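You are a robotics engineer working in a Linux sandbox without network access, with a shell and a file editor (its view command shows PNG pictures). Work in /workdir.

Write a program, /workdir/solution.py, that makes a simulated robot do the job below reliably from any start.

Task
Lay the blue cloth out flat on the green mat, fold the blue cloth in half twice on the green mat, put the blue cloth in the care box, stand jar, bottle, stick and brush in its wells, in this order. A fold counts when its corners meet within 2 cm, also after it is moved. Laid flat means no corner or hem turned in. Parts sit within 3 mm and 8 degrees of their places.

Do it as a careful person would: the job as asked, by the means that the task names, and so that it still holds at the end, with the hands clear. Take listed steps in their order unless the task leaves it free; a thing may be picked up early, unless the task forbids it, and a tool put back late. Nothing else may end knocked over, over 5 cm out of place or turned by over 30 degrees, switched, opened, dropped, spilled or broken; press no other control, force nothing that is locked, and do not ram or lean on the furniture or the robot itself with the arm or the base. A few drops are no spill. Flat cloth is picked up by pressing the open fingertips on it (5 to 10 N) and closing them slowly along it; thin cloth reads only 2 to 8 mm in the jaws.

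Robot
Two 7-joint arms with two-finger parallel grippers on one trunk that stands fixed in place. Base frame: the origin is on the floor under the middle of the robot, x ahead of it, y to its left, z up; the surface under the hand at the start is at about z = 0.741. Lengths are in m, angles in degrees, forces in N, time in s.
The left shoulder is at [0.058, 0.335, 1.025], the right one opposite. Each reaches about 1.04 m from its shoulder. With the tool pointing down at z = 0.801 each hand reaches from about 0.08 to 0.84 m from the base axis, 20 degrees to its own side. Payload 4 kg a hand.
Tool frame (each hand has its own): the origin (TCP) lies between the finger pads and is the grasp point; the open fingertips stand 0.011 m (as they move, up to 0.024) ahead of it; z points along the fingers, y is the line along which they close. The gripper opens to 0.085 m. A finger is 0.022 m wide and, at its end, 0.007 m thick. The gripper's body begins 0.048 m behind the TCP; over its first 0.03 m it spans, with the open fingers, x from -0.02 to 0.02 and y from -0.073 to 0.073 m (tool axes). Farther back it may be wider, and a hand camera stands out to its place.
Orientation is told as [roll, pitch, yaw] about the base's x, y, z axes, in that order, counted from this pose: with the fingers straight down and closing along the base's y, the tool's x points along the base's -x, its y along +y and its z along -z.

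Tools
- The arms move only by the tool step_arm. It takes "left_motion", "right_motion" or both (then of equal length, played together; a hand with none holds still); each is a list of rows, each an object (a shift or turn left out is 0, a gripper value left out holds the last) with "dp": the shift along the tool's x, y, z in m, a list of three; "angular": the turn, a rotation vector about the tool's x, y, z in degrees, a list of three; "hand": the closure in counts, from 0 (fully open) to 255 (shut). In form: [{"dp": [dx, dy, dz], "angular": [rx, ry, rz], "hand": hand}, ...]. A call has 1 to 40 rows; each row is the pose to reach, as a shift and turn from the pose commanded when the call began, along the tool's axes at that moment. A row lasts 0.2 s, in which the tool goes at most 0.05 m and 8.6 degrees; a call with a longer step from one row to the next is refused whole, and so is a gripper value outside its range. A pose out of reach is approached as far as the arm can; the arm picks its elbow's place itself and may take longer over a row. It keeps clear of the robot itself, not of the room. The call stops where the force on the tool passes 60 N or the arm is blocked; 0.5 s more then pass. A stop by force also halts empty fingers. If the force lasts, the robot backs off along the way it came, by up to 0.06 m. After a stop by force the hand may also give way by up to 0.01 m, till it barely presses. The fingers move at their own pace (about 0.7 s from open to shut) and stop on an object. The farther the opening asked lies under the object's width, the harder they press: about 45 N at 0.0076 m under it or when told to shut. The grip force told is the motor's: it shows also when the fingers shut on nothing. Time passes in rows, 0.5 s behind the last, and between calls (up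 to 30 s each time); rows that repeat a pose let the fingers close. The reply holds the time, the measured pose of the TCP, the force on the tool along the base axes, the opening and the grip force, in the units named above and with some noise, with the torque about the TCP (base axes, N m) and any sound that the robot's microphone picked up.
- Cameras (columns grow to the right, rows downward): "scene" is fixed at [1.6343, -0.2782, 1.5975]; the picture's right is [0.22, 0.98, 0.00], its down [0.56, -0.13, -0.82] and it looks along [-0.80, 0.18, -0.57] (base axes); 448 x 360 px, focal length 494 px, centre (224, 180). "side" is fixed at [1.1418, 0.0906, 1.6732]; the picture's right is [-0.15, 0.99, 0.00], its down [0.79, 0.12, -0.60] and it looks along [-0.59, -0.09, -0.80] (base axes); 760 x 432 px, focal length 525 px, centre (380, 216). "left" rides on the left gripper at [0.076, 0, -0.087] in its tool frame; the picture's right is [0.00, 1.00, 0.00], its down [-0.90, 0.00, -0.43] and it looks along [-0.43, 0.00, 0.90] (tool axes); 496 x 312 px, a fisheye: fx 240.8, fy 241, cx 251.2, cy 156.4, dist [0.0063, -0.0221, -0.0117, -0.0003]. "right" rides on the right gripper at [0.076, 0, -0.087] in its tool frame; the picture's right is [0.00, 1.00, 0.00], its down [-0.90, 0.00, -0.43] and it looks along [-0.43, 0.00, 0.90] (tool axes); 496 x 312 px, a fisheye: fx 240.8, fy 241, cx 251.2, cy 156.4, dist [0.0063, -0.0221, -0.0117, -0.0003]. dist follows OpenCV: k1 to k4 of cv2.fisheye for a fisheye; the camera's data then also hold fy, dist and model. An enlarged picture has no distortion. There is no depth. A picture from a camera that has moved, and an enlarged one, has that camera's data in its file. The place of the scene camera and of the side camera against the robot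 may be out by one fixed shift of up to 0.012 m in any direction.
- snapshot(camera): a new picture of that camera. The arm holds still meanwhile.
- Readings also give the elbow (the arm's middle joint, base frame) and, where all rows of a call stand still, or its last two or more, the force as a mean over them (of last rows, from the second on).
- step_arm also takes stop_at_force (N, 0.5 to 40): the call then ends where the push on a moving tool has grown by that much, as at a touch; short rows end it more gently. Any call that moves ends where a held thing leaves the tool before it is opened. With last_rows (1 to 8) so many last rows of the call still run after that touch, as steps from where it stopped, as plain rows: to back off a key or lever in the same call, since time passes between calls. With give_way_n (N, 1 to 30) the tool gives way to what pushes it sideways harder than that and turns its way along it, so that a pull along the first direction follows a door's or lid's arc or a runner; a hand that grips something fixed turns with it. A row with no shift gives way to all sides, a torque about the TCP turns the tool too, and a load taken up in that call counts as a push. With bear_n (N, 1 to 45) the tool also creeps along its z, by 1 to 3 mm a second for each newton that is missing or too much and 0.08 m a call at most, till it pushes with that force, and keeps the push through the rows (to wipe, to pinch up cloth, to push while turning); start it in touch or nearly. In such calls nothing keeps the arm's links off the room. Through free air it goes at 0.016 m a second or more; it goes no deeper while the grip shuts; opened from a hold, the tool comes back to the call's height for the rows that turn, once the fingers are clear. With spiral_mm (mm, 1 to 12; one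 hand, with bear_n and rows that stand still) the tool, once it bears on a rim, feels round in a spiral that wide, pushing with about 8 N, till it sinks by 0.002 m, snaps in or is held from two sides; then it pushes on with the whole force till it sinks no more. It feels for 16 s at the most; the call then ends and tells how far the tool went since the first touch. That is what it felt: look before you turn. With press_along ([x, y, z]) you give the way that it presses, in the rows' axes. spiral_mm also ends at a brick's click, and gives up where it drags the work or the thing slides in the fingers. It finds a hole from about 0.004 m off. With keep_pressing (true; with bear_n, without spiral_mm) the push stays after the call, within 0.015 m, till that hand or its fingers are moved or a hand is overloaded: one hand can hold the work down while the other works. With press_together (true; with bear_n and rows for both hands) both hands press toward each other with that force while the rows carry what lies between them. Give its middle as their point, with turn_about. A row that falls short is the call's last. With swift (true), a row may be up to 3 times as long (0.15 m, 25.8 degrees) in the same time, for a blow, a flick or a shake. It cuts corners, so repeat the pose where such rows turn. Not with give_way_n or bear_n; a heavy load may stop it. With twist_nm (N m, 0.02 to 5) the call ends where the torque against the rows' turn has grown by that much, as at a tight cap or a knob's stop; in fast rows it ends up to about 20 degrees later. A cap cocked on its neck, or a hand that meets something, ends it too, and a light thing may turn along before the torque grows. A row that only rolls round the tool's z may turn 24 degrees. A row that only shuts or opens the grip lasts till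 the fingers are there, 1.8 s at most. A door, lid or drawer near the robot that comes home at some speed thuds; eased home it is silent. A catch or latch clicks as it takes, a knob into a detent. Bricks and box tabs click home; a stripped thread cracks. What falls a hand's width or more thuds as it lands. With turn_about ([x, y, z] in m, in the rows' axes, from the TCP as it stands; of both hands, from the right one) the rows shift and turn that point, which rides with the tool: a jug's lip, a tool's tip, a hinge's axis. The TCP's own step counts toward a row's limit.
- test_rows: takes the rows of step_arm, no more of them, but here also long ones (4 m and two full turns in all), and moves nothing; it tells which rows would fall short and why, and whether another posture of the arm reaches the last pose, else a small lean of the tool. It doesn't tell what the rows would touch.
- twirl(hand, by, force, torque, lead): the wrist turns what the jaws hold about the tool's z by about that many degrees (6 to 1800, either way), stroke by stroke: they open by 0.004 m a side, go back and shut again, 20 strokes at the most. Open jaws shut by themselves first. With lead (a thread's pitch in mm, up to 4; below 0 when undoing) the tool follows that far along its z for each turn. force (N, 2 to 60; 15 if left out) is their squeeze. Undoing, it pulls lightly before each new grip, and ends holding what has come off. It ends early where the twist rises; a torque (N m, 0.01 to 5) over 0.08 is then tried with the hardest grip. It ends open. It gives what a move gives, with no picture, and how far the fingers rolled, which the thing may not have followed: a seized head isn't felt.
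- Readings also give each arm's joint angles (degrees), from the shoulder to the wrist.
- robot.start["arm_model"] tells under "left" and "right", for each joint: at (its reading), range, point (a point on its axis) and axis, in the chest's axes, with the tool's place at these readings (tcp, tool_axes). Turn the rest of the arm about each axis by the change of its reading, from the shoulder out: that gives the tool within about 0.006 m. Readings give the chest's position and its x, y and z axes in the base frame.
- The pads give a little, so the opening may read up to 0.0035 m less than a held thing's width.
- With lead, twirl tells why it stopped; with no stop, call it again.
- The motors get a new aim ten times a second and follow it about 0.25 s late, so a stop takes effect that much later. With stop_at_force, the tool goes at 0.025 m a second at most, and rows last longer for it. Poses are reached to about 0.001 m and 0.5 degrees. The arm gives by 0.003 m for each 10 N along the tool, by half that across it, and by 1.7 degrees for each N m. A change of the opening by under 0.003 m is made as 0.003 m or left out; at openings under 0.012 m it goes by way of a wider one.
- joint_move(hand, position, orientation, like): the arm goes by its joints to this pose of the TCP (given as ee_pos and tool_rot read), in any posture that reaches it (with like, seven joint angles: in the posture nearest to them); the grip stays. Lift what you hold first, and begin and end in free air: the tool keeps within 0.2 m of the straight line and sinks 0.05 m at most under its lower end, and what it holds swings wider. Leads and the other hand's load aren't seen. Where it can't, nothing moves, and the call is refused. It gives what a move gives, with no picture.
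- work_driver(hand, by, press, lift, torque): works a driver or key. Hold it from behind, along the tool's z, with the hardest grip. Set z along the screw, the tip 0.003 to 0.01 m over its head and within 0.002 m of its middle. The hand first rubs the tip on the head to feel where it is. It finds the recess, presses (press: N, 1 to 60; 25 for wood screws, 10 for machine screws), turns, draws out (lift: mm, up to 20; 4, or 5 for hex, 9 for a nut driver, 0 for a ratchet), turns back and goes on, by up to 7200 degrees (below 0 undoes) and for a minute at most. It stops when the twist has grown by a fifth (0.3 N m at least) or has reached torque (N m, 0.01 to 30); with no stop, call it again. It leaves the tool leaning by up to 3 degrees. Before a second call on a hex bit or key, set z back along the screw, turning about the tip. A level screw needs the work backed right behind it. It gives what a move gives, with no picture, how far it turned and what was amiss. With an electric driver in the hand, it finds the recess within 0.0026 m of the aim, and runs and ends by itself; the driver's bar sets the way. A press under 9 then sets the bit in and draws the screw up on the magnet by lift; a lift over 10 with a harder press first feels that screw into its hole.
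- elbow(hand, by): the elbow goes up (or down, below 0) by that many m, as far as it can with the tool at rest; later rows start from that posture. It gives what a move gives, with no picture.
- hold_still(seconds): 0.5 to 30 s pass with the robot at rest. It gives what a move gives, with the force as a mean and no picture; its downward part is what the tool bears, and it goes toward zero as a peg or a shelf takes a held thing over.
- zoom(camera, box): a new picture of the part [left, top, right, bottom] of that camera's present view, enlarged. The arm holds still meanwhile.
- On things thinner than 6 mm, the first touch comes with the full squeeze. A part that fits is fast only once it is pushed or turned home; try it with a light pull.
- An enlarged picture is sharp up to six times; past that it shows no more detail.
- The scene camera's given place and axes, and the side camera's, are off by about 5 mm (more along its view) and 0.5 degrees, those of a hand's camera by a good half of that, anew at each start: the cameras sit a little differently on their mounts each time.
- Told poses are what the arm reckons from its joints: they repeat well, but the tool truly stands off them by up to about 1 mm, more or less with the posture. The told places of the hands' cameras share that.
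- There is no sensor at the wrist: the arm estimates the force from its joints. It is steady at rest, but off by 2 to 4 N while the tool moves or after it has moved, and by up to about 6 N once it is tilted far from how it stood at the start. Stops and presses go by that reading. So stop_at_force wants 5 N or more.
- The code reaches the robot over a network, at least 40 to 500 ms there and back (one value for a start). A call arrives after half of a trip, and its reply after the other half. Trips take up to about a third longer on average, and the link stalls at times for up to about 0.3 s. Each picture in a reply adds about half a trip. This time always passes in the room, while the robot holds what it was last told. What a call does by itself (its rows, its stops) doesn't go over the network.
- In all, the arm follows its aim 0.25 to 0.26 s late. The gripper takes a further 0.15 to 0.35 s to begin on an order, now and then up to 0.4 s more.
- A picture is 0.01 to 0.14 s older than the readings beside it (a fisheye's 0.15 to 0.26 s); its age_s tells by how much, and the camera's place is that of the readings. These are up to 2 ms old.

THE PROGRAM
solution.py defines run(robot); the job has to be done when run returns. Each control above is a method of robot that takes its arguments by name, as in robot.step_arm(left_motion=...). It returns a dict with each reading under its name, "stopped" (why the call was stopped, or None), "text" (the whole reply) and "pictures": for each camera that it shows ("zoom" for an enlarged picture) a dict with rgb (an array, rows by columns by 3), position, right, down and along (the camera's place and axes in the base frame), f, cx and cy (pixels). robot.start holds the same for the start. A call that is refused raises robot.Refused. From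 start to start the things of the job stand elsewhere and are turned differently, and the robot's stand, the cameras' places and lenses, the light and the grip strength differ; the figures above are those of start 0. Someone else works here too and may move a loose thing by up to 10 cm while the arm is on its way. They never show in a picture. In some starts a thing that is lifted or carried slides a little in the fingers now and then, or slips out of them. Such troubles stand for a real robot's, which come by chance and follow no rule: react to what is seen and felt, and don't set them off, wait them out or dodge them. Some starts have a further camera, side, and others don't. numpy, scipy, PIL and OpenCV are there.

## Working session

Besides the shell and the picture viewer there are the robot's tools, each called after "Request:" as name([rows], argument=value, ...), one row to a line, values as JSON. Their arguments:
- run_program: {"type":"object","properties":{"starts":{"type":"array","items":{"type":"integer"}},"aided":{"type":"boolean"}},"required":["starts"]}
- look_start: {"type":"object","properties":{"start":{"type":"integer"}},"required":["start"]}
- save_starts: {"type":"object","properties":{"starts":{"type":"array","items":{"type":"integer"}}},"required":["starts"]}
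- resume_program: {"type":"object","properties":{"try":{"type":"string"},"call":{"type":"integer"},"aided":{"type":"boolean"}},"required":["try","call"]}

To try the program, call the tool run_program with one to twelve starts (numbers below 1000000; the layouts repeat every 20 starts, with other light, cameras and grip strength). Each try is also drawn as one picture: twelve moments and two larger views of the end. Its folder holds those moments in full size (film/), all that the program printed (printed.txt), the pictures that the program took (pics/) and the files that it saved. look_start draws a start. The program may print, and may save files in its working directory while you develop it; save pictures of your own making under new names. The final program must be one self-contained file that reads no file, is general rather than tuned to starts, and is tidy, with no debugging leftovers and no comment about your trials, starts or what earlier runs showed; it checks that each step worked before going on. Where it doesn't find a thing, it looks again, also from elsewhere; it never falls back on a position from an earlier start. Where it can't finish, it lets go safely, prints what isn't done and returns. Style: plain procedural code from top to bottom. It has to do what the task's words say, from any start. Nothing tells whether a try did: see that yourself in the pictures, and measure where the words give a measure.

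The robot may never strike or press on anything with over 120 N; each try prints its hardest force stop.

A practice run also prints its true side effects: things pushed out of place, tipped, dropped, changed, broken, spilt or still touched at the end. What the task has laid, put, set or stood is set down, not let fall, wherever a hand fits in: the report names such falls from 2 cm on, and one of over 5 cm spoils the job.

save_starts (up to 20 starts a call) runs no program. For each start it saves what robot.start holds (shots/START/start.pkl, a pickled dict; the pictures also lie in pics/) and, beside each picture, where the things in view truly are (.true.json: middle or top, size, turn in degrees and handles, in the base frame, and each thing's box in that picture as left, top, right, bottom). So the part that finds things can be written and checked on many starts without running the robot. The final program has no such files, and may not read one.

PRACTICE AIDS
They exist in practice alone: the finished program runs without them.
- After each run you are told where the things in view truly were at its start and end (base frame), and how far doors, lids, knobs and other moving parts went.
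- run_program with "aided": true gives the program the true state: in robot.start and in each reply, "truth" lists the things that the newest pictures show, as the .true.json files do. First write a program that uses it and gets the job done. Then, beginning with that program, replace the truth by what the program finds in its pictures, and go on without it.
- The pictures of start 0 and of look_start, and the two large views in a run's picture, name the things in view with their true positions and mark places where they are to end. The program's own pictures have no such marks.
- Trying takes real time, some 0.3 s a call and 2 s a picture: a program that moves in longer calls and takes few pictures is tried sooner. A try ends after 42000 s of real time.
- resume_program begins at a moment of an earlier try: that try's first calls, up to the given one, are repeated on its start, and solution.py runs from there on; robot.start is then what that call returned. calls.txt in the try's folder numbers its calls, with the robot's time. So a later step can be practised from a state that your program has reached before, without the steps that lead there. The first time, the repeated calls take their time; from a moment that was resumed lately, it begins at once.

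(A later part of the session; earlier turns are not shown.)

```bash
cd /workdir; cat src/a_base.py
```

```text
"""Spread a cloth on the mat, fold it twice, put it in the care box and stand four things in the box's wells.

A pose is [x, y, z, heading, lean x, lean y]: the place of the shut fingertips, the direction in which the
hand's camera stands out, and the way the fingers point off the vertical, in degrees.
"""
import cv2
import numpy as np
from scipy import ndimage
from scipy.optimize import least_squares
from scipy.spatial.transform import Rotation

LEFT, RIGHT = 'left', 'right'
HANDS = (LEFT, RIGHT)
SIGN = {LEFT: 1, RIGHT: -1}
DOWN = np.diag([-1.0, 1.0, -1.0])
FULL = 0.085                                # widest opening
TIP = 0.024                                 # shut fingertips ahead of the TCP
WRIST = 0.334                               # wrist behind the fingertips
NEAREST, FARTHEST = 0.31, 0.712             # wrist from the shoulder
UPPER_ARM, FOREARM = 0.42, 0.314
EASY = [0, 25, 0, 85, 0, 80, 0]             # joint angles far from all their ends
CAMERA = np.array([0.076, 0.0, -0.087])     # hand camera in the tool frame
SIGHT = np.array([-0.233, 0.0, 0.972])      # middle of the part of its view that the fingers leave free
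BULK = np.array([[0, 0, 0.005, 0.03], [0, 0.04, -0.05, 0.035], [0, -0.04, -0.05, 0.035], [*CAMERA, 0.035],
                 [0, 0, -0.12, 0.05], [0, 0, -0.2, 0.06], [0, 0, -0.31, 0.09]])     # balls that hold a hand
PATIENCE = 1500                             # seconds after which the cloth is given up

state = {}


class Trouble(Exception):
    """The job cannot go on."""


# ---------------------------------------------------------------- geometry

def unit(degrees):
    return np.array([np.cos(np.radians(degrees)), np.sin(np.radians(degrees))])


def angle(v):
    return np.degrees(np.arctan2(v[1], v[0]))


def wrap(degrees):
    return (degrees + 180) % 360 - 180


def norm(v):
    return np.linalg.norm(v, axis=-1)


def along(v):
    return v / max(norm(v), 1e-9)


def square_to(v):
    """The vector turned left by a right angle."""
    return np.array([-v[1], v[0]])


def above(xy, height=0.0):
    return np.array([xy[0], xy[1], state['table'] + height])


def shifted(q, *delta):
    return q + np.r_[delta, np.zeros(6 - len(delta))]


def tilt(lean):
    return Rotation.from_rotvec([lean[1], -lean[0], 0], degrees=True).as_matrix()


def frame(q):
    return tilt(q[4:]) @ Rotation.from_euler('z', q[3] + 180, degrees=True).as_matrix() @ DOWN


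def backed(q, distance):
    return shifted(q, *(-distance * frame(q)[:, 2]))


def other_than(hand):
    return LEFT if hand == RIGHT else RIGHT


def nearer_hand(place):
    return LEFT if place[1] > 0.08 else RIGHT


def shoulder(hand):
    return state['chest'] + [0.058, 0.335 * SIGN[hand], 0]


def bearing(hand, p):
    return angle(np.asarray(p)[:2] - shoulder(hand)[:2])


def stretch(hand, q):
    return norm(backed(q, WRIST)[:3] - shoulder(hand))


def make_pose(hand, tip, heading, lean=(0, 0)):
    """The pose, with its heading counted the way the wrist can turn."""
    out = bearing(hand, tip)
    return np.array([*tip, out + wrap(heading - out), *lean], float)


def reaching(hand, tip, heading, lean=(0, 0)):
    """The pose, leaning toward or away from the shoulder as far as the arm's reach asks."""
    q = make_pose(hand, tip, heading, lean)
    out = unit(bearing(hand, tip))
    for _ in range(70):
        if within_reach(hand, q):
            break
        q[4:] += out if stretch(hand, q) >= FARTHEST else -out
    return q


def raised(hand, q, height):
    return np.r_[q[:2], q[2] + height, q[3], reaching(hand, q[:3] + [0, 0, height], q[3], q[4:])[4:]]


def within_reach(hand, q):
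    """Whether the arm reaches the pose with its elbow well ahead of the shoulder."""
    wrist = backed(q, WRIST)[:3] - shoulder(hand)
    far = norm(wrist)
    return NEAREST < far < FARTHEST and np.radians(10) < np.arccos(wrist[2] / far) - np.arccos(
        (UPPER_ARM ** 2 + far ** 2 - FOREARM ** 2) / (2 * UPPER_ARM * far))


def apart(poses):
    """Whether both hands can be at these poses at once."""
    if any(q is None for q in poses.values()):
        return False
    left, right = (backed(poses[hand], TIP)[:3] + BULK[:, :3] @ frame(poses[hand]).T for hand in HANDS)
    room = norm(left[:, None] - right) - BULK[:, 3] - BULK[:, 3:]
    return room.min() > 0.02 and abs(wrap(angle(left[0] - right[0]) - 90)) < 108


# ---------------------------------------------------------------- motion

def call(name, **arguments):
    reply = getattr(state['robot'], name)(**arguments)
    if 'left_ee_pos' in reply:
        state['now'] = reply
    return reply


def reading(hand, name):
    return state['now'][f'{hand}_{name}']


def tool(hand):
    axes = Rotation.from_euler('xyz', reading(hand, 'tool_rot'), degrees=True).as_matrix() @ DOWN
    return np.array(reading(hand, 'ee_pos'), float), axes


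def pose(hand):
    tcp, axes = tool(hand)
    z = axes[:, 2]
    lean = along(z[:2]) * np.degrees(np.arctan2(norm(z[:2]), -z[2]))
    rough = bearing(hand, tcp) - SIGN[hand] * (8 + reading(hand, 'joint angles')[6])
    heading = rough + wrap(angle(tilt(lean).T @ axes[:, 0]) - rough)
    return np.array([*(tcp + TIP * z), heading, *lean])


def counts(width):
    return int(np.clip(round(255 * (1 - width / FULL)), 0, 255))


def tips_ahead(width):
    """How far the fingertips stand ahead of the TCP at this opening."""
    return np.interp(width, [0, 0.03, 0.05, 0.07, FULL], [TIP, 0.0232, 0.0208, 0.0163, 0.011])


def step(paths, widths=None, **options):
    """One call of step_arm; paths and widths give each hand's poses and openings row by row."""
    for hand, path in paths.items():
        tcp, axes = tool(hand)
        rows = []
        for i, q in enumerate(path):
            turn = Rotation.from_matrix(axes.T @ frame(q)).as_rotvec(degrees=True)
            rows.append({'dp': (axes.T @ (backed(q, TIP)[:3] - tcp)).tolist(), 'angular': turn.tolist()})
            if widths and hand in widths:
                rows[-1]['hand'] = counts(widths[hand][i])
        options[hand + '_motion'] = rows
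    return call('step_arm', **options)


def move(ways, speed=0.22, spin=40, grip=None, settle=0, **options):
    """Take the hands through their lists of poses together; tells whether they got to the end."""
    ways = {hand: np.vstack([pose(hand), *way]) for hand, way in ways.items()}
    legs = [np.diff(way, axis=0) for way in ways.values()]
    times = np.max([np.maximum(norm(leg[:, :3]) / speed, norm(leg[:, 3:]) / spin) for leg in legs], axis=0)
    marks = np.r_[0, np.cumsum(np.maximum(times, 1e-3))]
    count = int(np.ceil(marks[-1] / 0.2)) + 1
    pace = np.ones(count)
    pace[[0, -1]] = 0.5
    clock = np.r_[np.cumsum(pace) / pace.sum(), np.ones(settle)] * marks[-1]
    paths = {hand: np.array([np.interp(clock, marks, column) for column in way.T]).T for hand, way in ways.items()}
    if speed > 0.22 or spin > 40:
        options['swift'] = True
    for done in range(0, len(clock), 40):
        part = {hand: path[done:done + 40] for hand, path in paths.items()}
        reply = step(part, {hand: [width] * 40 for hand, width in (grip or {}).items()}, **options)
        peek(reply)
        if reply['stopped'] and 'left the tool' in reply['stopped']:
            gaps = sum(norm((path - pose(hand)) * [1, 1, 1, 0.004, 0.004, 0.004]) for hand, path in part.items())
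            rest = {hand: path[min(done + np.argmin(gaps) + 1, len(path) - 1):] for hand, path in paths.items()}
            return move(rest, speed, spin, grip, **options)
        if reply['stopped'] or any('out of reach' in key for key in reply):
            return False
    return True


def go(hand, *way, grip=None, **options):
    return move({hand: way}, grip=None if grip is None else {hand: grip}, **options)


def swivel(hand):
    """How far the elbow has swung outward from its highest place."""
    line = along(backed(pose(hand), WRIST)[:3] - shoulder(hand))
    side, elbow = along(np.cross([0, 0, 1], line)), reading(hand, 'elbow') - shoulder(hand)
    return SIGN[hand] * angle([elbow @ np.cross(line, side), elbow @ side])


def raise_elbows(hands):
    """Turning a hand swings its elbow; keep both clear of each other, and the right one of the wall."""
    for hand in 2 * list(hands):
        if not -40 < swivel(hand) < (16 if hand == RIGHT else 40):
            call('elbow', hand=hand, by=0.3)


def unwind(hand):
    """Bring an arm that is stuck to its rest pose by way of its joints."""
    lift([hand], 0.08)
    tcp = backed(rest_pose(hand), TIP)[:3]
    peek('say', 'unwind', hand, reading(hand, 'joint angles'))
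    try:
        call('joint_move', hand=hand, position=tcp.tolist(), orientation=[0, 0, 180], like=EASY)
    except state['robot'].Refused:
        go(hand, raised(hand, shifted(pose(hand), 0, 0.1 * SIGN[hand]), 0.05))


def travel(goals, grip=None, settle=0, height=0.16):
    """Brisk move of empty hands through free air, at least so high above the table on the way."""
    if RIGHT in goals and goals[RIGHT][1] < state['mat'][1] - 0.22 and goals[RIGHT][3] > pose(RIGHT)[3] + 35:
        travel({**goals, RIGHT: reaching(RIGHT, above(state['mat'] - 0.12, 0.18), goals[RIGHT][3])}, grip)
    for attempt in range(2):
        for hand in goals:
            if attempt or abs(reading(hand, 'joint angles')[0]) > 130:
                unwind(hand)
        raise_elbows(goals)
        ways = {}
        for hand, goal in goals.items():
            start = pose(hand)
            far = norm(goal[:2] - start[:2]) > 0.03 or abs(goal[3] - start[3]) > 15
            lifts = [max(0, state['table'] + height - q[2]) if far else 0 for q in (start, goal)]
            ways[hand] = [raised(hand, start, lifts[0]), raised(hand, goal, lifts[1]), goal]
        if move(ways, speed=0.33, spin=80, grip=grip, settle=settle):
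            return True
    return False


def lift(hands, height, speed=0.12, **options):
    return move({hand: [raised(hand, pose(hand), height)] for hand in hands}, speed=speed, **options)


def set_grip(hands, width):
    step({hand: [pose(hand)] for hand in hands}, {hand: [width] for hand in hands})


def rest_pose(hand):
    """Beside the work and above everything on the table."""
    if hand == LEFT:
        return reaching(LEFT, above([0.48, 0.42], 0.26), 0)
    return reaching(RIGHT, above([0.48, state['mat'][1] - 0.38], 0.26), np.clip(pose(RIGHT)[3], -90, 0))


def holding(hand):
    """Whether the fingers are shut on cloth."""
    return 0.0006 < reading(hand, 'grip_width') < 0.012


# ---------------------------------------------------------------- cameras

def project(pic, points):
    d = np.asarray(points, float) - pic['position']
    x, y, z = d @ pic['right'], d @ pic['down'], d @ pic['along']
    if pic.get('model') == 'fisheye':
        r = np.hypot(x, y) + 1e-12
        theta = np.arctan2(r, z)
        scale = np.where(theta < 1.2, theta * np.polyval([*pic['dist'][::-1], 1], theta ** 2), 1e3) / r
    else:
        scale = 1 / np.maximum(z, 1e-4)
    return np.stack([pic['cx'] + pic['f'] * x * scale, pic['cy'] + pic.get('fy', pic['f']) * y * scale], -1)


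def colours(pic, points):
    """The colours in which a two-dimensional array of points shows; black outside the picture."""
    uv = project(pic, points).astype(np.float32)
    return cv2.remap(pic['rgb'], uv[..., 0], uv[..., 1], cv2.INTER_LINEAR).astype(np.float32)


def grid(centre, half, pitch):
    """Square array of places round a centre; rows run along x and columns along y."""
    ticks = np.arange(-round(half / pitch), round(half / pitch) + 1) * pitch
    return np.stack(np.meshgrid(centre[0] + ticks, centre[1] + ticks, indexing='ij'), -1)


def plan(pic, places, height=0.0):
    """The picture as it falls on the level plane so high above the table."""
    return colours(pic, np.dstack([places, np.full(places.shape[:2], state['table'] + height)]))


def corrected(pic, error):
    """A hand camera's picture with the error of its mount (shift and turn, in tool axes) taken out."""
    axes = pic['axes']
    turn = Rotation.from_rotvec(axes @ error[3:]).as_matrix()
    return {**pic, 'position': pic['position'] + axes @ error[:3],
            **{name: turn @ pic[name] for name in ('right', 'down', 'along')}}


def without_fingers(pic, tcp, width):
    """The picture with the hand's own fingers blacked out."""
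    rgb, end = pic['rgb'].copy(), tips_ahead(width) + 0.001
    for side in (-1, 1):
        points = [[x * half, side * y, z] for x in (-1, 1) for half, y, z in (
            (0.012, width / 2 - 0.001, end), (0.012, width / 2 + 0.009, end), (0.015, width / 2 + 0.022, end - 0.04),
            (0.02, width / 4, -0.06), (0.02, 0.075, -0.06))]
        corners = project(pic, tcp + points @ pic['axes'].T)
        cv2.fillConvexPoly(rgb, cv2.convexHull(corners.astype(np.int32)), (0, 0, 0))
    return {**pic, 'rgb': rgb}


def hand_picture(hand, pic):
    """A hand camera's picture with its colours balanced, overexposed blue restored and its place corrected."""
    tcp, axes = tool(hand)
    rgb = (pic['rgb'] * state['balance'][hand]).astype(np.float32)
    clipped = (pic['rgb'][..., 2] > 245) & (pic['rgb'][..., 0] < 240)
    rgb[clipped, 2] = np.maximum(rgb[clipped, 2], 1.25 * rgb[clipped, 1])
    pic = corrected({**pic, 'axes': axes, 'rgb': rgb}, state['mount'][hand])
    return without_fingers(pic, tcp, reading(hand, 'grip_width'))


def snapshot(camera):
    pic = call('snapshot', camera=camera)['pictures'][camera]
    return hand_picture(camera, pic) if camera in HANDS else pic


def close_up(hand, target, radius):
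    """Enlarged picture from a hand's camera of the ball round the target."""
    tcp, axes = tool(hand)
    lens = {**state['lens'][hand], 'position': tcp + axes @ CAMERA, 'right': axes @ [0, 1, 0],
            'down': axes @ [-0.902, 0, -0.431], 'along': axes @ [-0.431, 0, 0.902]}
    rows, columns = lens['rgb'].shape[:2]
    half = min(lens['f'] * np.arctan(radius / norm(target - lens['position'])), rows / 2)
    u, v = np.clip(project(lens, target), half, [columns - half, rows - half])
    box = [int(u - half), int(v - half), int(u + half), int(v + half)]
    return hand_picture(hand, call('zoom', camera=hand, box=box)['pictures']['zoom'])


def look_pose(hand, target, distance, heading=None, slant=(0, 0)):
    """Pose from which the hand's camera looks down on the target, at no more slant than asked or needed."""
    out = bearing(hand, target)
    heading = out if heading is None else heading
    q = make_pose(hand, target, heading, 13.5 * unit(heading) + slant)
    for _ in range(50):
        q[:3] = target - frame(q) @ (CAMERA + SIGHT * distance - [0, 0, TIP])
        if within_reach(hand, q):
            break
        q[4:] += unit(out) if stretch(hand, q) >= FARTHEST else -unit(out)
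    return q


def green(rgb):
    r, g, b = np.moveaxis(rgb + 1, -1, 0)
    return (g > 1.15 * r) & (g > 1.06 * b) & (g > 25)


def blue(rgb):
    r, g, b = np.moveaxis(cv2.GaussianBlur(rgb, (0, 0), 0.8) + 1, -1, 0)
    return (b > 1.25 * r) & (b > 1.03 * g) & (b > 45)


def largest(mask):
    labels, count = ndimage.label(ndimage.binary_opening(mask, iterations=2))
    if count == 0:
        return labels > 0
    return ndimage.binary_fill_holes(labels == 1 + np.argmax(np.bincount(labels.ravel())[1:]))
```

```bash
cd /workdir; cat src/c_outline.py; cat dev/wrap.py
```

```text
# ---------------------------------------------------------------- seeing the cloth

PITCH = 0.0015          # of the cloth's plan views
SPACING = 0.004         # of the points on its outline
HEM = 0.31              # rough length of a hem


def cloth_in(pic, centre, half=0.36):
    """The cloth's middle, area and outline (counterclockwise) in a picture, and whether all of it shows."""
    places = grid(centre, half, PITCH)
    view = plan(pic, places)
    mask = largest(blue(view))
    if mask.sum() * PITCH ** 2 < 0.004:
        return None
    border = max(cv2.findContours(mask.astype(np.uint8), cv2.RETR_EXTERNAL, cv2.CHAIN_APPROX_NONE)[0], key=len)[:, 0]
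    line = ndimage.gaussian_filter1d(places[border[:, 1], border[:, 0]], 1.2, axis=0, mode='wrap')
    if np.sum(line[:, 0] * np.roll(line[:, 1], -1) - line[:, 1] * np.roll(line[:, 0], -1)) < 0:
        line = line[::-1]
    line = np.vstack([line, line[:1]])
    run = np.r_[0, np.cumsum(norm(np.diff(line, axis=0)))]
    marks = np.linspace(0, run[-1], int(run[-1] / SPACING), endpoint=False)
    seen = ndimage.binary_erosion(view.sum(-1) > 0, iterations=4)
    return {'middle': places[mask].mean(0), 'area': mask.sum() * PITCH ** 2, 'whole': not (mask & ~seen).any(),
            'outline': np.stack([np.interp(marks, run, line[:, k]) for k in (0, 1)], 1), 'pic': pic,
            'depth': ndimage.distance_transform_edt(mask) * PITCH, 'origin': places[0, 0]}


def inside(cloth, points):
    """How far these points lie inside the cloth's outline."""
    cells = (np.asarray(points) - cloth['origin']) / PITCH
    return ndimage.map_coordinates(cloth['depth'], np.moveaxis(cells, -1, 0), order=1)


def turning(outline, reach):
    """The angle by which the outline turns left at each point, judged from so many points on either side."""
    return wrap(angle((np.roll(outline, -reach, 0) - outline).T) - angle((outline - np.roll(outline, reach, 0)).T))


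def sharpest(turn, least):
    """The points at which an outline turns most, and by at least so much."""
    return np.nonzero((turn > least) & (turn == ndimage.maximum_filter1d(turn, 11, mode='wrap')))[0]


def hems(cloth):
    """Stretches of the outline that may be a hem between two corners, the likeliest first."""
    outline = cloth['outline']
    count = len(outline)
    turn = turning(outline, 5)
    inward = unit(angle((np.roll(outline, -5, 0) - np.roll(outline, 5, 0)).T) + 90).T
    thin = inside(cloth, outline + 0.05 * inward) < 0.03
    notches = sharpest(-turn, 15)
    corners = {i: min(turn[i], 85, 190 - turn[i]) / 85 for i in sharpest(turn, 35)}
    starts = {**{(i + 4) % count: 0.4 for i in notches}, **corners}
    ends = {**{(i - 4) % count: 0.4 for i in notches}, **corners}
    found = []
    for i, first in starts.items():
        for j, last in ends.items():
            between = np.arange(i, i + (j - i) % count + 1) % count
            length = len(between) * SPACING
            if 0.12 < length < 0.46 and norm(outline[i] - outline[j]) > 0.1:
                bends = turn[between[7:-7]]
                flaws = max(bends.max() - 30, 0) / 130 + max(-bends.min() - 12, 0) / 45 + 2 * thin[between[7:-7]].mean()
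                misfit = max((HEM - 0.02 - length) / 0.12, (length - HEM - 0.02) / 0.05, 0)
                found.append((first + last - flaws - misfit + 3 * min(length - HEM, 0), outline[between]))
    return sorted(found, key=lambda hem: -hem[0])


def quadrangle(cloth):
    """Corners (counterclockwise) of the four straight lines that fit the outline."""
    outline = cloth['outline']
    middle, sides, turn = cv2.minAreaRect(outline.astype(np.float32))
    lines = []
    for k in range(4):
        out = unit(turn + 90 * k)
        u, v = (outline - middle) @ square_to(out), (outline - middle) @ out
        part = np.abs(u) / sides[1 - k % 2] < 0.87 * v / sides[k % 2]
        weights = np.ones(part.sum())
        for _ in range(6):
            fit = np.polyfit(u[part], v[part], 1, w=weights)
            weights = 1 / np.hypot(v[part] - np.polyval(fit, u[part]), 0.002)
        normal = out - fit[0] * square_to(out)
        lines.append([*normal, fit[1] + normal @ middle])
    lines = np.array(lines)
    return np.array([np.linalg.solve(lines[[k - 1, k], :2], lines[[k - 1, k], 2]) for k in range(4)])


def missing(cloth):
    """How far the cloth stays from each corner of its quadrangle."""
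    return norm(quadrangle(cloth)[:, None] - cloth['outline']).min(1)


def threads(cloth):
    """Lines across the cloth along its weave: how much shorter each is than on a flat square, and its two ends."""
    corners, share = quadrangle(cloth), np.linspace(0, 1, 9)[:, None, None]
    ends = np.vstack([corners[[0, 3]] * (1 - share) + corners[[1, 2]] * share,
                      corners[[0, 1]] * (1 - share) + corners[[3, 2]] * share])
    ends = cloth['outline'][np.argmin(norm(ends[:, :, None] - cloth['outline']), -1)]
    lengths = norm(ends[:, 0] - ends[:, 1])
    return np.clip(np.percentile(lengths, 80), HEM, 1.05 * HEM) - lengths, ends


def lies_flat(cloth, tolerance):
    """Whether the cloth lies on the mat as a full square, with no corner or hem turned in."""
    return (cloth['area'] > 0.98 * HEM ** 2 and threads(cloth)[0].max() < tolerance and missing(cloth).max() < 0.011
            and np.abs(cloth['outline'] - state['mat']).max() < state['mat size'])


def damage(cloth, hem):
    """How far the corners at this hem's ends are out of true, once the cloth lies nearly open."""
    if cloth['area'] < 0.8 * HEM ** 2:
        return 0
    corners = quadrangle(cloth)
    faults = missing(cloth) + 0.001 * np.abs(turning(corners, 1) - 90)
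    return sum(faults[np.argmin(norm(corners - end))] for end in hem[[0, -1]])


def look_at_cloth(hand=None, radius=0.25):
    """Look down on the cloth, from wherever it takes to see all of it. With a hand given, the other stays put."""
    best = None
    for attempt in range(4):
        centre = state['cloth']
        eye = hand or nearer_hand(centre)
        view = look_pose(eye, above(centre), min(radius * 1.9 + 0.03 * attempt, 0.52))
        goals = {eye: view} if hand else {**{other: rest_pose(other) for other in HANDS}, eye: view}
        travel(goals, grip={other: FULL for other in goals}, settle=1)
        cloth = cloth_in(close_up(eye, above(centre), radius * (1 + 0.15 * attempt)), centre)
        if cloth and cloth['whole'] and norm(cloth['outline'] - centre).max() < 1.25 * radius * (1 + 0.15 * attempt):
            state['cloth'] = cloth['middle']
            return cloth
        best = cloth or best
        cloth = cloth_in(snapshot(eye), centre, 0.6) or cloth_in(snapshot('scene'), state['mat'], 0.6)
        if cloth:
            state['cloth'] = cloth['middle']
    if best is None:
        raise Trouble('the cloth was not found')
    return best


def find_cloth():
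    """Take down roughly where the cloth lies, looking round the table if the fixed camera does not show it."""
    cloth = cloth_in(snapshot('scene'), state['mat'], 0.6)
    for attempt in range(12):
        if cloth:
            state['cloth'] = cloth['middle']
            return
        cloth = cloth_in(*look_round(state['mat'], attempt))
    raise Trouble('the cloth was not found')


def pleat_on(cloth, tip, out):
    """How far behind this point of a hem the picture shows the inner edge of a pleat."""
    depths = np.arange(0.008, 0.13, 0.001)
    strip = tip - depths[:, None, None] * out + np.linspace(-0.02, 0.02, 21)[:, None] * square_to(out)
    shade = np.where(inside(cloth, strip) > 0.004, np.log(plan(cloth['pic'], strip).sum(-1) + 10), np.nan)
    steps = np.nan_to_num(np.diff(shade, axis=0)).mean(1)
    edges = np.abs(ndimage.gaussian_filter1d(steps, 2))
    return depths[np.nonzero(edges >= 0.6 * edges.max())[0][-1]]

# ---- practice only
import pickle, sys
LOG=[]; DEV={}
def peek(what,*a):
    if isinstance(what,dict):
        extra={k:v for k,v in what.items() if 'reach' in k or 'sound' in k}
        if (what['stopped'] or extra) and 'as much as was asked' not in str(what['stopped']): print('  !',what['time'],DEV['who'],str(what['stopped'])[:70],str(list(extra.values()))[:130] if extra else '')
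    elif what=='say': open('notes.txt','a').write(' '.join(str(np.round(x,4).tolist() if isinstance(x,(np.ndarray,float)) else x) for x in (state['now']['time'],*a))+'\n')
    elif what=='cloth':
        C=quadrangle(a[0]); mm=lambda v:np.round(v*1000).astype(int).tolist(); peek('say','cloth',cloth_truth(),'sides',mm(norm(np.roll(C,-1,0)-C)),'gaps',mm(missing(a[0])),'slack',mm(threads(a[0])[0].max()))
    elif what=='tag': DEV['tag']=a[0]
    elif what=='heel': DEV['tag']=what; close_up(RIGHT,a[0],a[1])
    elif what=='data': LOG.append((a[0],a[1],DEV.get('truth'))); pickle.dump(LOG,open('log.pkl','wb'))
    else:
        P=np.array(a[0],float); rad=a[1] if len(a)>1 else 0.2; cam=a[2] if len(a)>2 else 'scene'
        pic=DEV['pics'].get(cam)
        if not DEV.get('truth'): return
        if cam=='scene' and project(pic,P)[1]>350 and 'side' in DEV['pics']: cam='side'; pic=DEV['pics'][cam]
        if pic is None: return
        DEV['tag']=what
        if cam in HANDS: call('zoom',camera=cam,box=[180,130,320,270]); return
        uv=project(pic,P); r=pic['f']*rad/np.linalg.norm(P-pic['position']); H,Wd=pic['rgb'].shape[:2]
        try: call('zoom',camera=cam,box=[int(max(0,uv[0]-r)),int(max(0,uv[1]-r)),int(min(Wd,uv[0]+r)),int(min(H,uv[1]+r))])
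        except Exception as e: pass
def truth(name): return next((t for t in DEV.get('truth') or [] if t['name']==name),None)
def cloth_truth():
    c=truth('blue cloth')
    if c is None: return None
    C=np.array(c['own_corners']); return (c['lies_open'],np.round(np.linalg.norm(C[:,None]-C[None],axis=2)[np.triu_indices(4,1)]*1000).astype(int).tolist())
class Logged:
    def __init__(s,r):
        s.r=r; s.start=r.start; s.Refused=r.Refused; DEV['truth']=r.start.get('truth'); DEV['pics']=dict(r.start.get('pictures',{})); DEV['n']=0
    def __getattr__(s,name):
        def f(**kw):
            fr=sys._getframe(1); names=[]
            while fr and len(names)<8: names.append(fr.f_code.co_name); fr=fr.f_back
            names=[n for n in names if not n.startswith('<') and n not in('call','step','move','go','travel','snapshot','close_up','peek')]
            DEV['who']='/'.join(names[:2][::-1]); r=getattr(s.r,name)(**kw); DEV['n']+=1
            if 'truth' in r: DEV['truth']=r['truth']
            if 'right_elbow' in r:
                open('steps.txt','a').write(f"{DEV['n']} {r['time']} {name} {DEV['who']} L{r['left_ee_pos']} {r['left_grip_width']} R{r['right_ee_pos']} {r['right_grip_width']} e{r['right_elbow'][1]} j{[round(x) for x in r['left_joint angles'][:3]+r['right_joint angles'][:3]]} {str(r['stopped'])[:50]} {(truth('blue cloth') or {}).get('own_corners')}\n")
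                if state['mat'].any(): DEV['wall']=min(DEV.get('wall',(9,)),(round(float(r['right_elbow'][1]-state['mat'][1]+0.56),3),r['time']))
            if name in('zoom','snapshot'):
                cam=kw['camera']; p=dict(r['pictures']['zoom' if name=='zoom' else cam]); p['rgb']=cv2.imencode('.png',p['rgb'])[1]; p['cam']=cam; p['n']=DEV['n']; p['time']=state['now']['time']
                if cam in HANDS: p['tcp'],p['axes']=tool(cam); p['mount']=state['mount'][cam]; p['width']=reading(cam,'grip_width')
                p['state']=pickle.loads(pickle.dumps({k:v for k,v in state.items() if k not in('robot','now','lens')}))
                LOG.append((DEV.pop('tag',DEV['who']),p,DEV['truth'])); pickle.dump(LOG,open('log.pkl','wb'))
            return r
        return f
KEYS=[[0.61, 0.0, 0.78, 0.292], [0.61, 0.05, 0.753, 0.34], [0.56, -0.1, 0.689, 0.198], [0.56, -0.05, 0.662, 0.196], [0.61, -0.1, 0.75, 0.194], [0.51, -0.1, 0.675, 0.167], [0.56, -0.1, 0.674, 0.183], [0.61, -0.05, 0.707, 0.236], [0.51, -0.15, 0.659, 0.123], [0.61, -0.15, 0.734, 0.141], [0.71, -0.1, 0.833, 0.165], [0.56, -0.05, 0.699, 0.183], [0.61, 0.0, 0.713, 0.323], [0.61, 0.0, 0.749, 0.252], [0.66, -0.1, 0.784, 0.129], [0.51, 0.0, 0.669, 0.289], [0.51, -0.05, 0.63, 0.254], [0.51, 0.0, 0.613, 0.265], [0.56, -0.1, 0.674, 0.253], [0.66, 0.0, 0.799, 0.238]]
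def which():
    T={t['name']:t for t in state['robot'].start['truth']}
    return int(np.argmin(np.linalg.norm(np.array(KEYS)-(T['green mat']['top'][:2]+T['blue cloth']['centre'][:2]),axis=1)))
NAMES={'jar':'polish jar','bottle':'dip bottle','stick':'rouge stick','brush':'dusting brush'}
def off_truth(name,q):
    t=truth(NAMES[name]); return None if t is None else (np.round((np.array(t['centre'][:2])-q[:2])*1000).astype(int).tolist(),t['foot_top_z'][0],t['tilt'])
def well_error(name):
    t=truth('care box')
    return None if t is None else np.round((state['wells'][name]-t['top'][:2]-[-0.14,dict(jar=.07,bottle=.0116,stick=-.0382,brush=-.0828)[name]])*1000,1).tolist()
def corner_truth(way):
    if truth('blue cloth') is None: return None
    C=np.array(truth('blue cloth')['own_corners'])[:,:2]*1000; return np.round((C-C.mean(0))@np.array([unit(way-90),unit(way)]).T).astype(int).tolist()
def hang_truth(hold):
    if truth('blue cloth') is None: return None
    C=np.array(truth('blue cloth')['own_corners'])-pose(RIGHT)[:3]; u=unit(hold['line'])
    return [[int(1000*v) for v in (c[:2]@u,c[2],c[:2]@square_to(u))] for c in C[[1,0,3,2]]]
```

```bash
cd /workdir; cp -r src tmp/src_v044; cat dev/u12.py dev/mk.sh; cat tmp/w8.py; python3 tmp/w8.py 039 043 2>&1 | tail -30; grep -n "def nip" -A14 tmp/src_v043/d_handle.py
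```

```text
_run=run; PATIENCE=450
def run(robot):
    try: _run(Logged(robot))
    except Exception as e:
        import traceback; print('CRASH',state['now']['time'],traceback.format_exc()[-500:])
    print('done',state['done'],'wall',DEV.get('wall'))
#!/bin/bash
# dev/mk.sh devfile : practice build
cd /workdir; cat src/*.py dev/wrap.py $1 > solution.py; python3 -m py_compile solution.py && wc -l solution.py; date
import sys,re,ast,glob,numpy as np
a=np.radians(-45); R=np.array([[np.cos(a),np.sin(a)],[-np.sin(a),np.cos(a)]])
for n in sys.argv[1:]:
  for d in sorted(glob.glob(f'/workdir/runs/{int(n):03d}_start*')):
    L=open(d+'/steps.txt').read().splitlines()
    for t in [l.split()[0] for l in open(d+'/notes.txt') if ' nip ' in l]:
        i=max(k for k,l in enumerate(L) if l.split()[1]==t and 'step_arm' in l)
        P=lambda l:np.array(ast.literal_eval(re.search(r'R(\[.*?\])',l).group(1)))*1000
        C=lambda l:np.array(ast.literal_eval(re.search(r'(\[\[.*\]\])\s*$',l).group(1)))[:,:2]*1000
        j=max(k for k in range(i) if 'press/bear' in L[k])
        print(d[-11:],'dt',round(float(L[i].split()[1])-float(L[j].split()[1]),1),'calls',i-j,'tcp',np.round(R@(P(L[i])-P(L[j]))[:2],1),'z',P(L[j])[2],P(L[i])[2],'w',L[i].split(']')[2].split()[0],'v',np.round(((C(L[i])-C(L[j]))@R.T)[:,1]).astype(int))
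043_start44 dt 3.2 calls 1 tcp [-0.3 14. ] z 766.5 766.1 w 0.0017 v [  9 -15   6   8]
043_start46 dt 2.5 calls 1 tcp [ 0.3 14.1] z 766.4 766.5 w 0.004 v [3 3 1 1]
043_start47 dt 2.6 calls 1 tcp [-2.1 15.5] z 766.8000000000001 768.3 w 0.0035 v [ 4 -4  3  4]
043_start49 dt 2.4 calls 1 tcp [ 0.8 13.9] z 766.7 770.3 w 0.002 v [5 7 6 1]
043_start51 dt 2.4 calls 1 tcp [ 0.6 14.4] z 766.5 766.4 w 0.0035 v [4 4 1 3]
043_start53 dt 2.5 calls 1 tcp [ 0.7 13.9] z 766.7 769.5999999999999 w 0.0051 v [7 8 6 6]
043_start55 dt 2.7 calls 1 tcp [-1.  14.3] z 766.7 769.1 w 0.003 v [ 1 -6  1  2]
043_start56 dt 2.4 calls 1 tcp [-1.1 11.5] z 766.3 766.7 w 0.0051 v [ 0 -2  0  1]
043_start57 dt 2.8 calls 1 tcp [-1.1 15.7] z 767.1 769.5 w 0.003 v [ 1 -8  1  1]
043_start58 dt 2.2 calls 1 tcp [-1.  13.7] z 766.5999999999999 770.8000000000001 w 0.004 v [  2 -10   1   1]
043_start59 dt 2.3 calls 1 tcp [ 0.1 12.1] z 767.0 766.9 w 0.0043 v [0 1 0 1]
104:def nip(hand, edge, inward, heading, dip):
105-    """Pin the cloth inside its edge with one finger and sweep all layers up against it with the other.
106-
107-    The hand dips the sweeping finger, which would else ride over the edge.
108-    """
109-    q = touch_pose(hand, edge + 0.01 * inward, heading)
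110-    if q is None or not land({hand: shifted(q, 0, 0, 0, 0, *(dip * inward))}, PINCH):
111-        return False
112-    gather([hand], sweep=np.r_[0.017 * inward, 0, 0, 6 * inward])
113-    peek('say', 'nip', reading(hand, 'grip_width'))
114-    return holding(hand)
115-
116-
117-def let_go():
118-    """Set down whatever a hand holds of the cloth, and lift both hands clear."""
```

```bash
cd /workdir; ls tmp/src_v044 | head -3; diff -rq src tmp/src_v044; cat dev/u10.py; cat tmp/ed.py
```

```text
a_base.py
b_survey.py
c_outline.py
def guarded(f,*a):
    try: f(*a); return True
    except Exception as e:
        import traceback; print(f.__name__,state['now']['time'],traceback.format_exc()[-250:] if not isinstance(e,Trouble) else e); return None
class Timed(Logged):
    def __getattr__(s,name):
        if state['now']['time']>DEV['limit'] and DEV.get('who','').count('spread'): raise Trouble('time')
        return Logged.__getattr__(s,name)
def run(robot):
    begin(Timed(robot)); k=which(); DEV.update(limit=230,passes=8,back=(0.015,0.013)[k%2],rear=(0.035,0.028)[k//2%2],spread=0.012)
    survey_mat(); survey_box()
    state['cloth']=cloth_in(state['robot'].start['pictures']['scene'],state['mat'],0.6)['middle']
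    print(guarded(put_cloth_away), DEV['wall'])
def sub(path, old, new):
    s=open(path).read(); assert s.count(old)==1,(path,old[:60],s.count(old)); open(path,'w').write(s.replace(old,new))
def between(path,a,b,new):
    s=open(path).read(); i=s.index(a); j=s.index(b,i) if b else len(s); open(path,'w').write(s[:i]+new+s[j:])
A,B,C,D,E,F,G,H,I=['/workdir/src/'+n+'.py' for n in 'a_base b_survey c_outline d_handle e_spread f_fold g_discs h_box i_things'.split()]; W='/workdir/dev/wrap.py'
```

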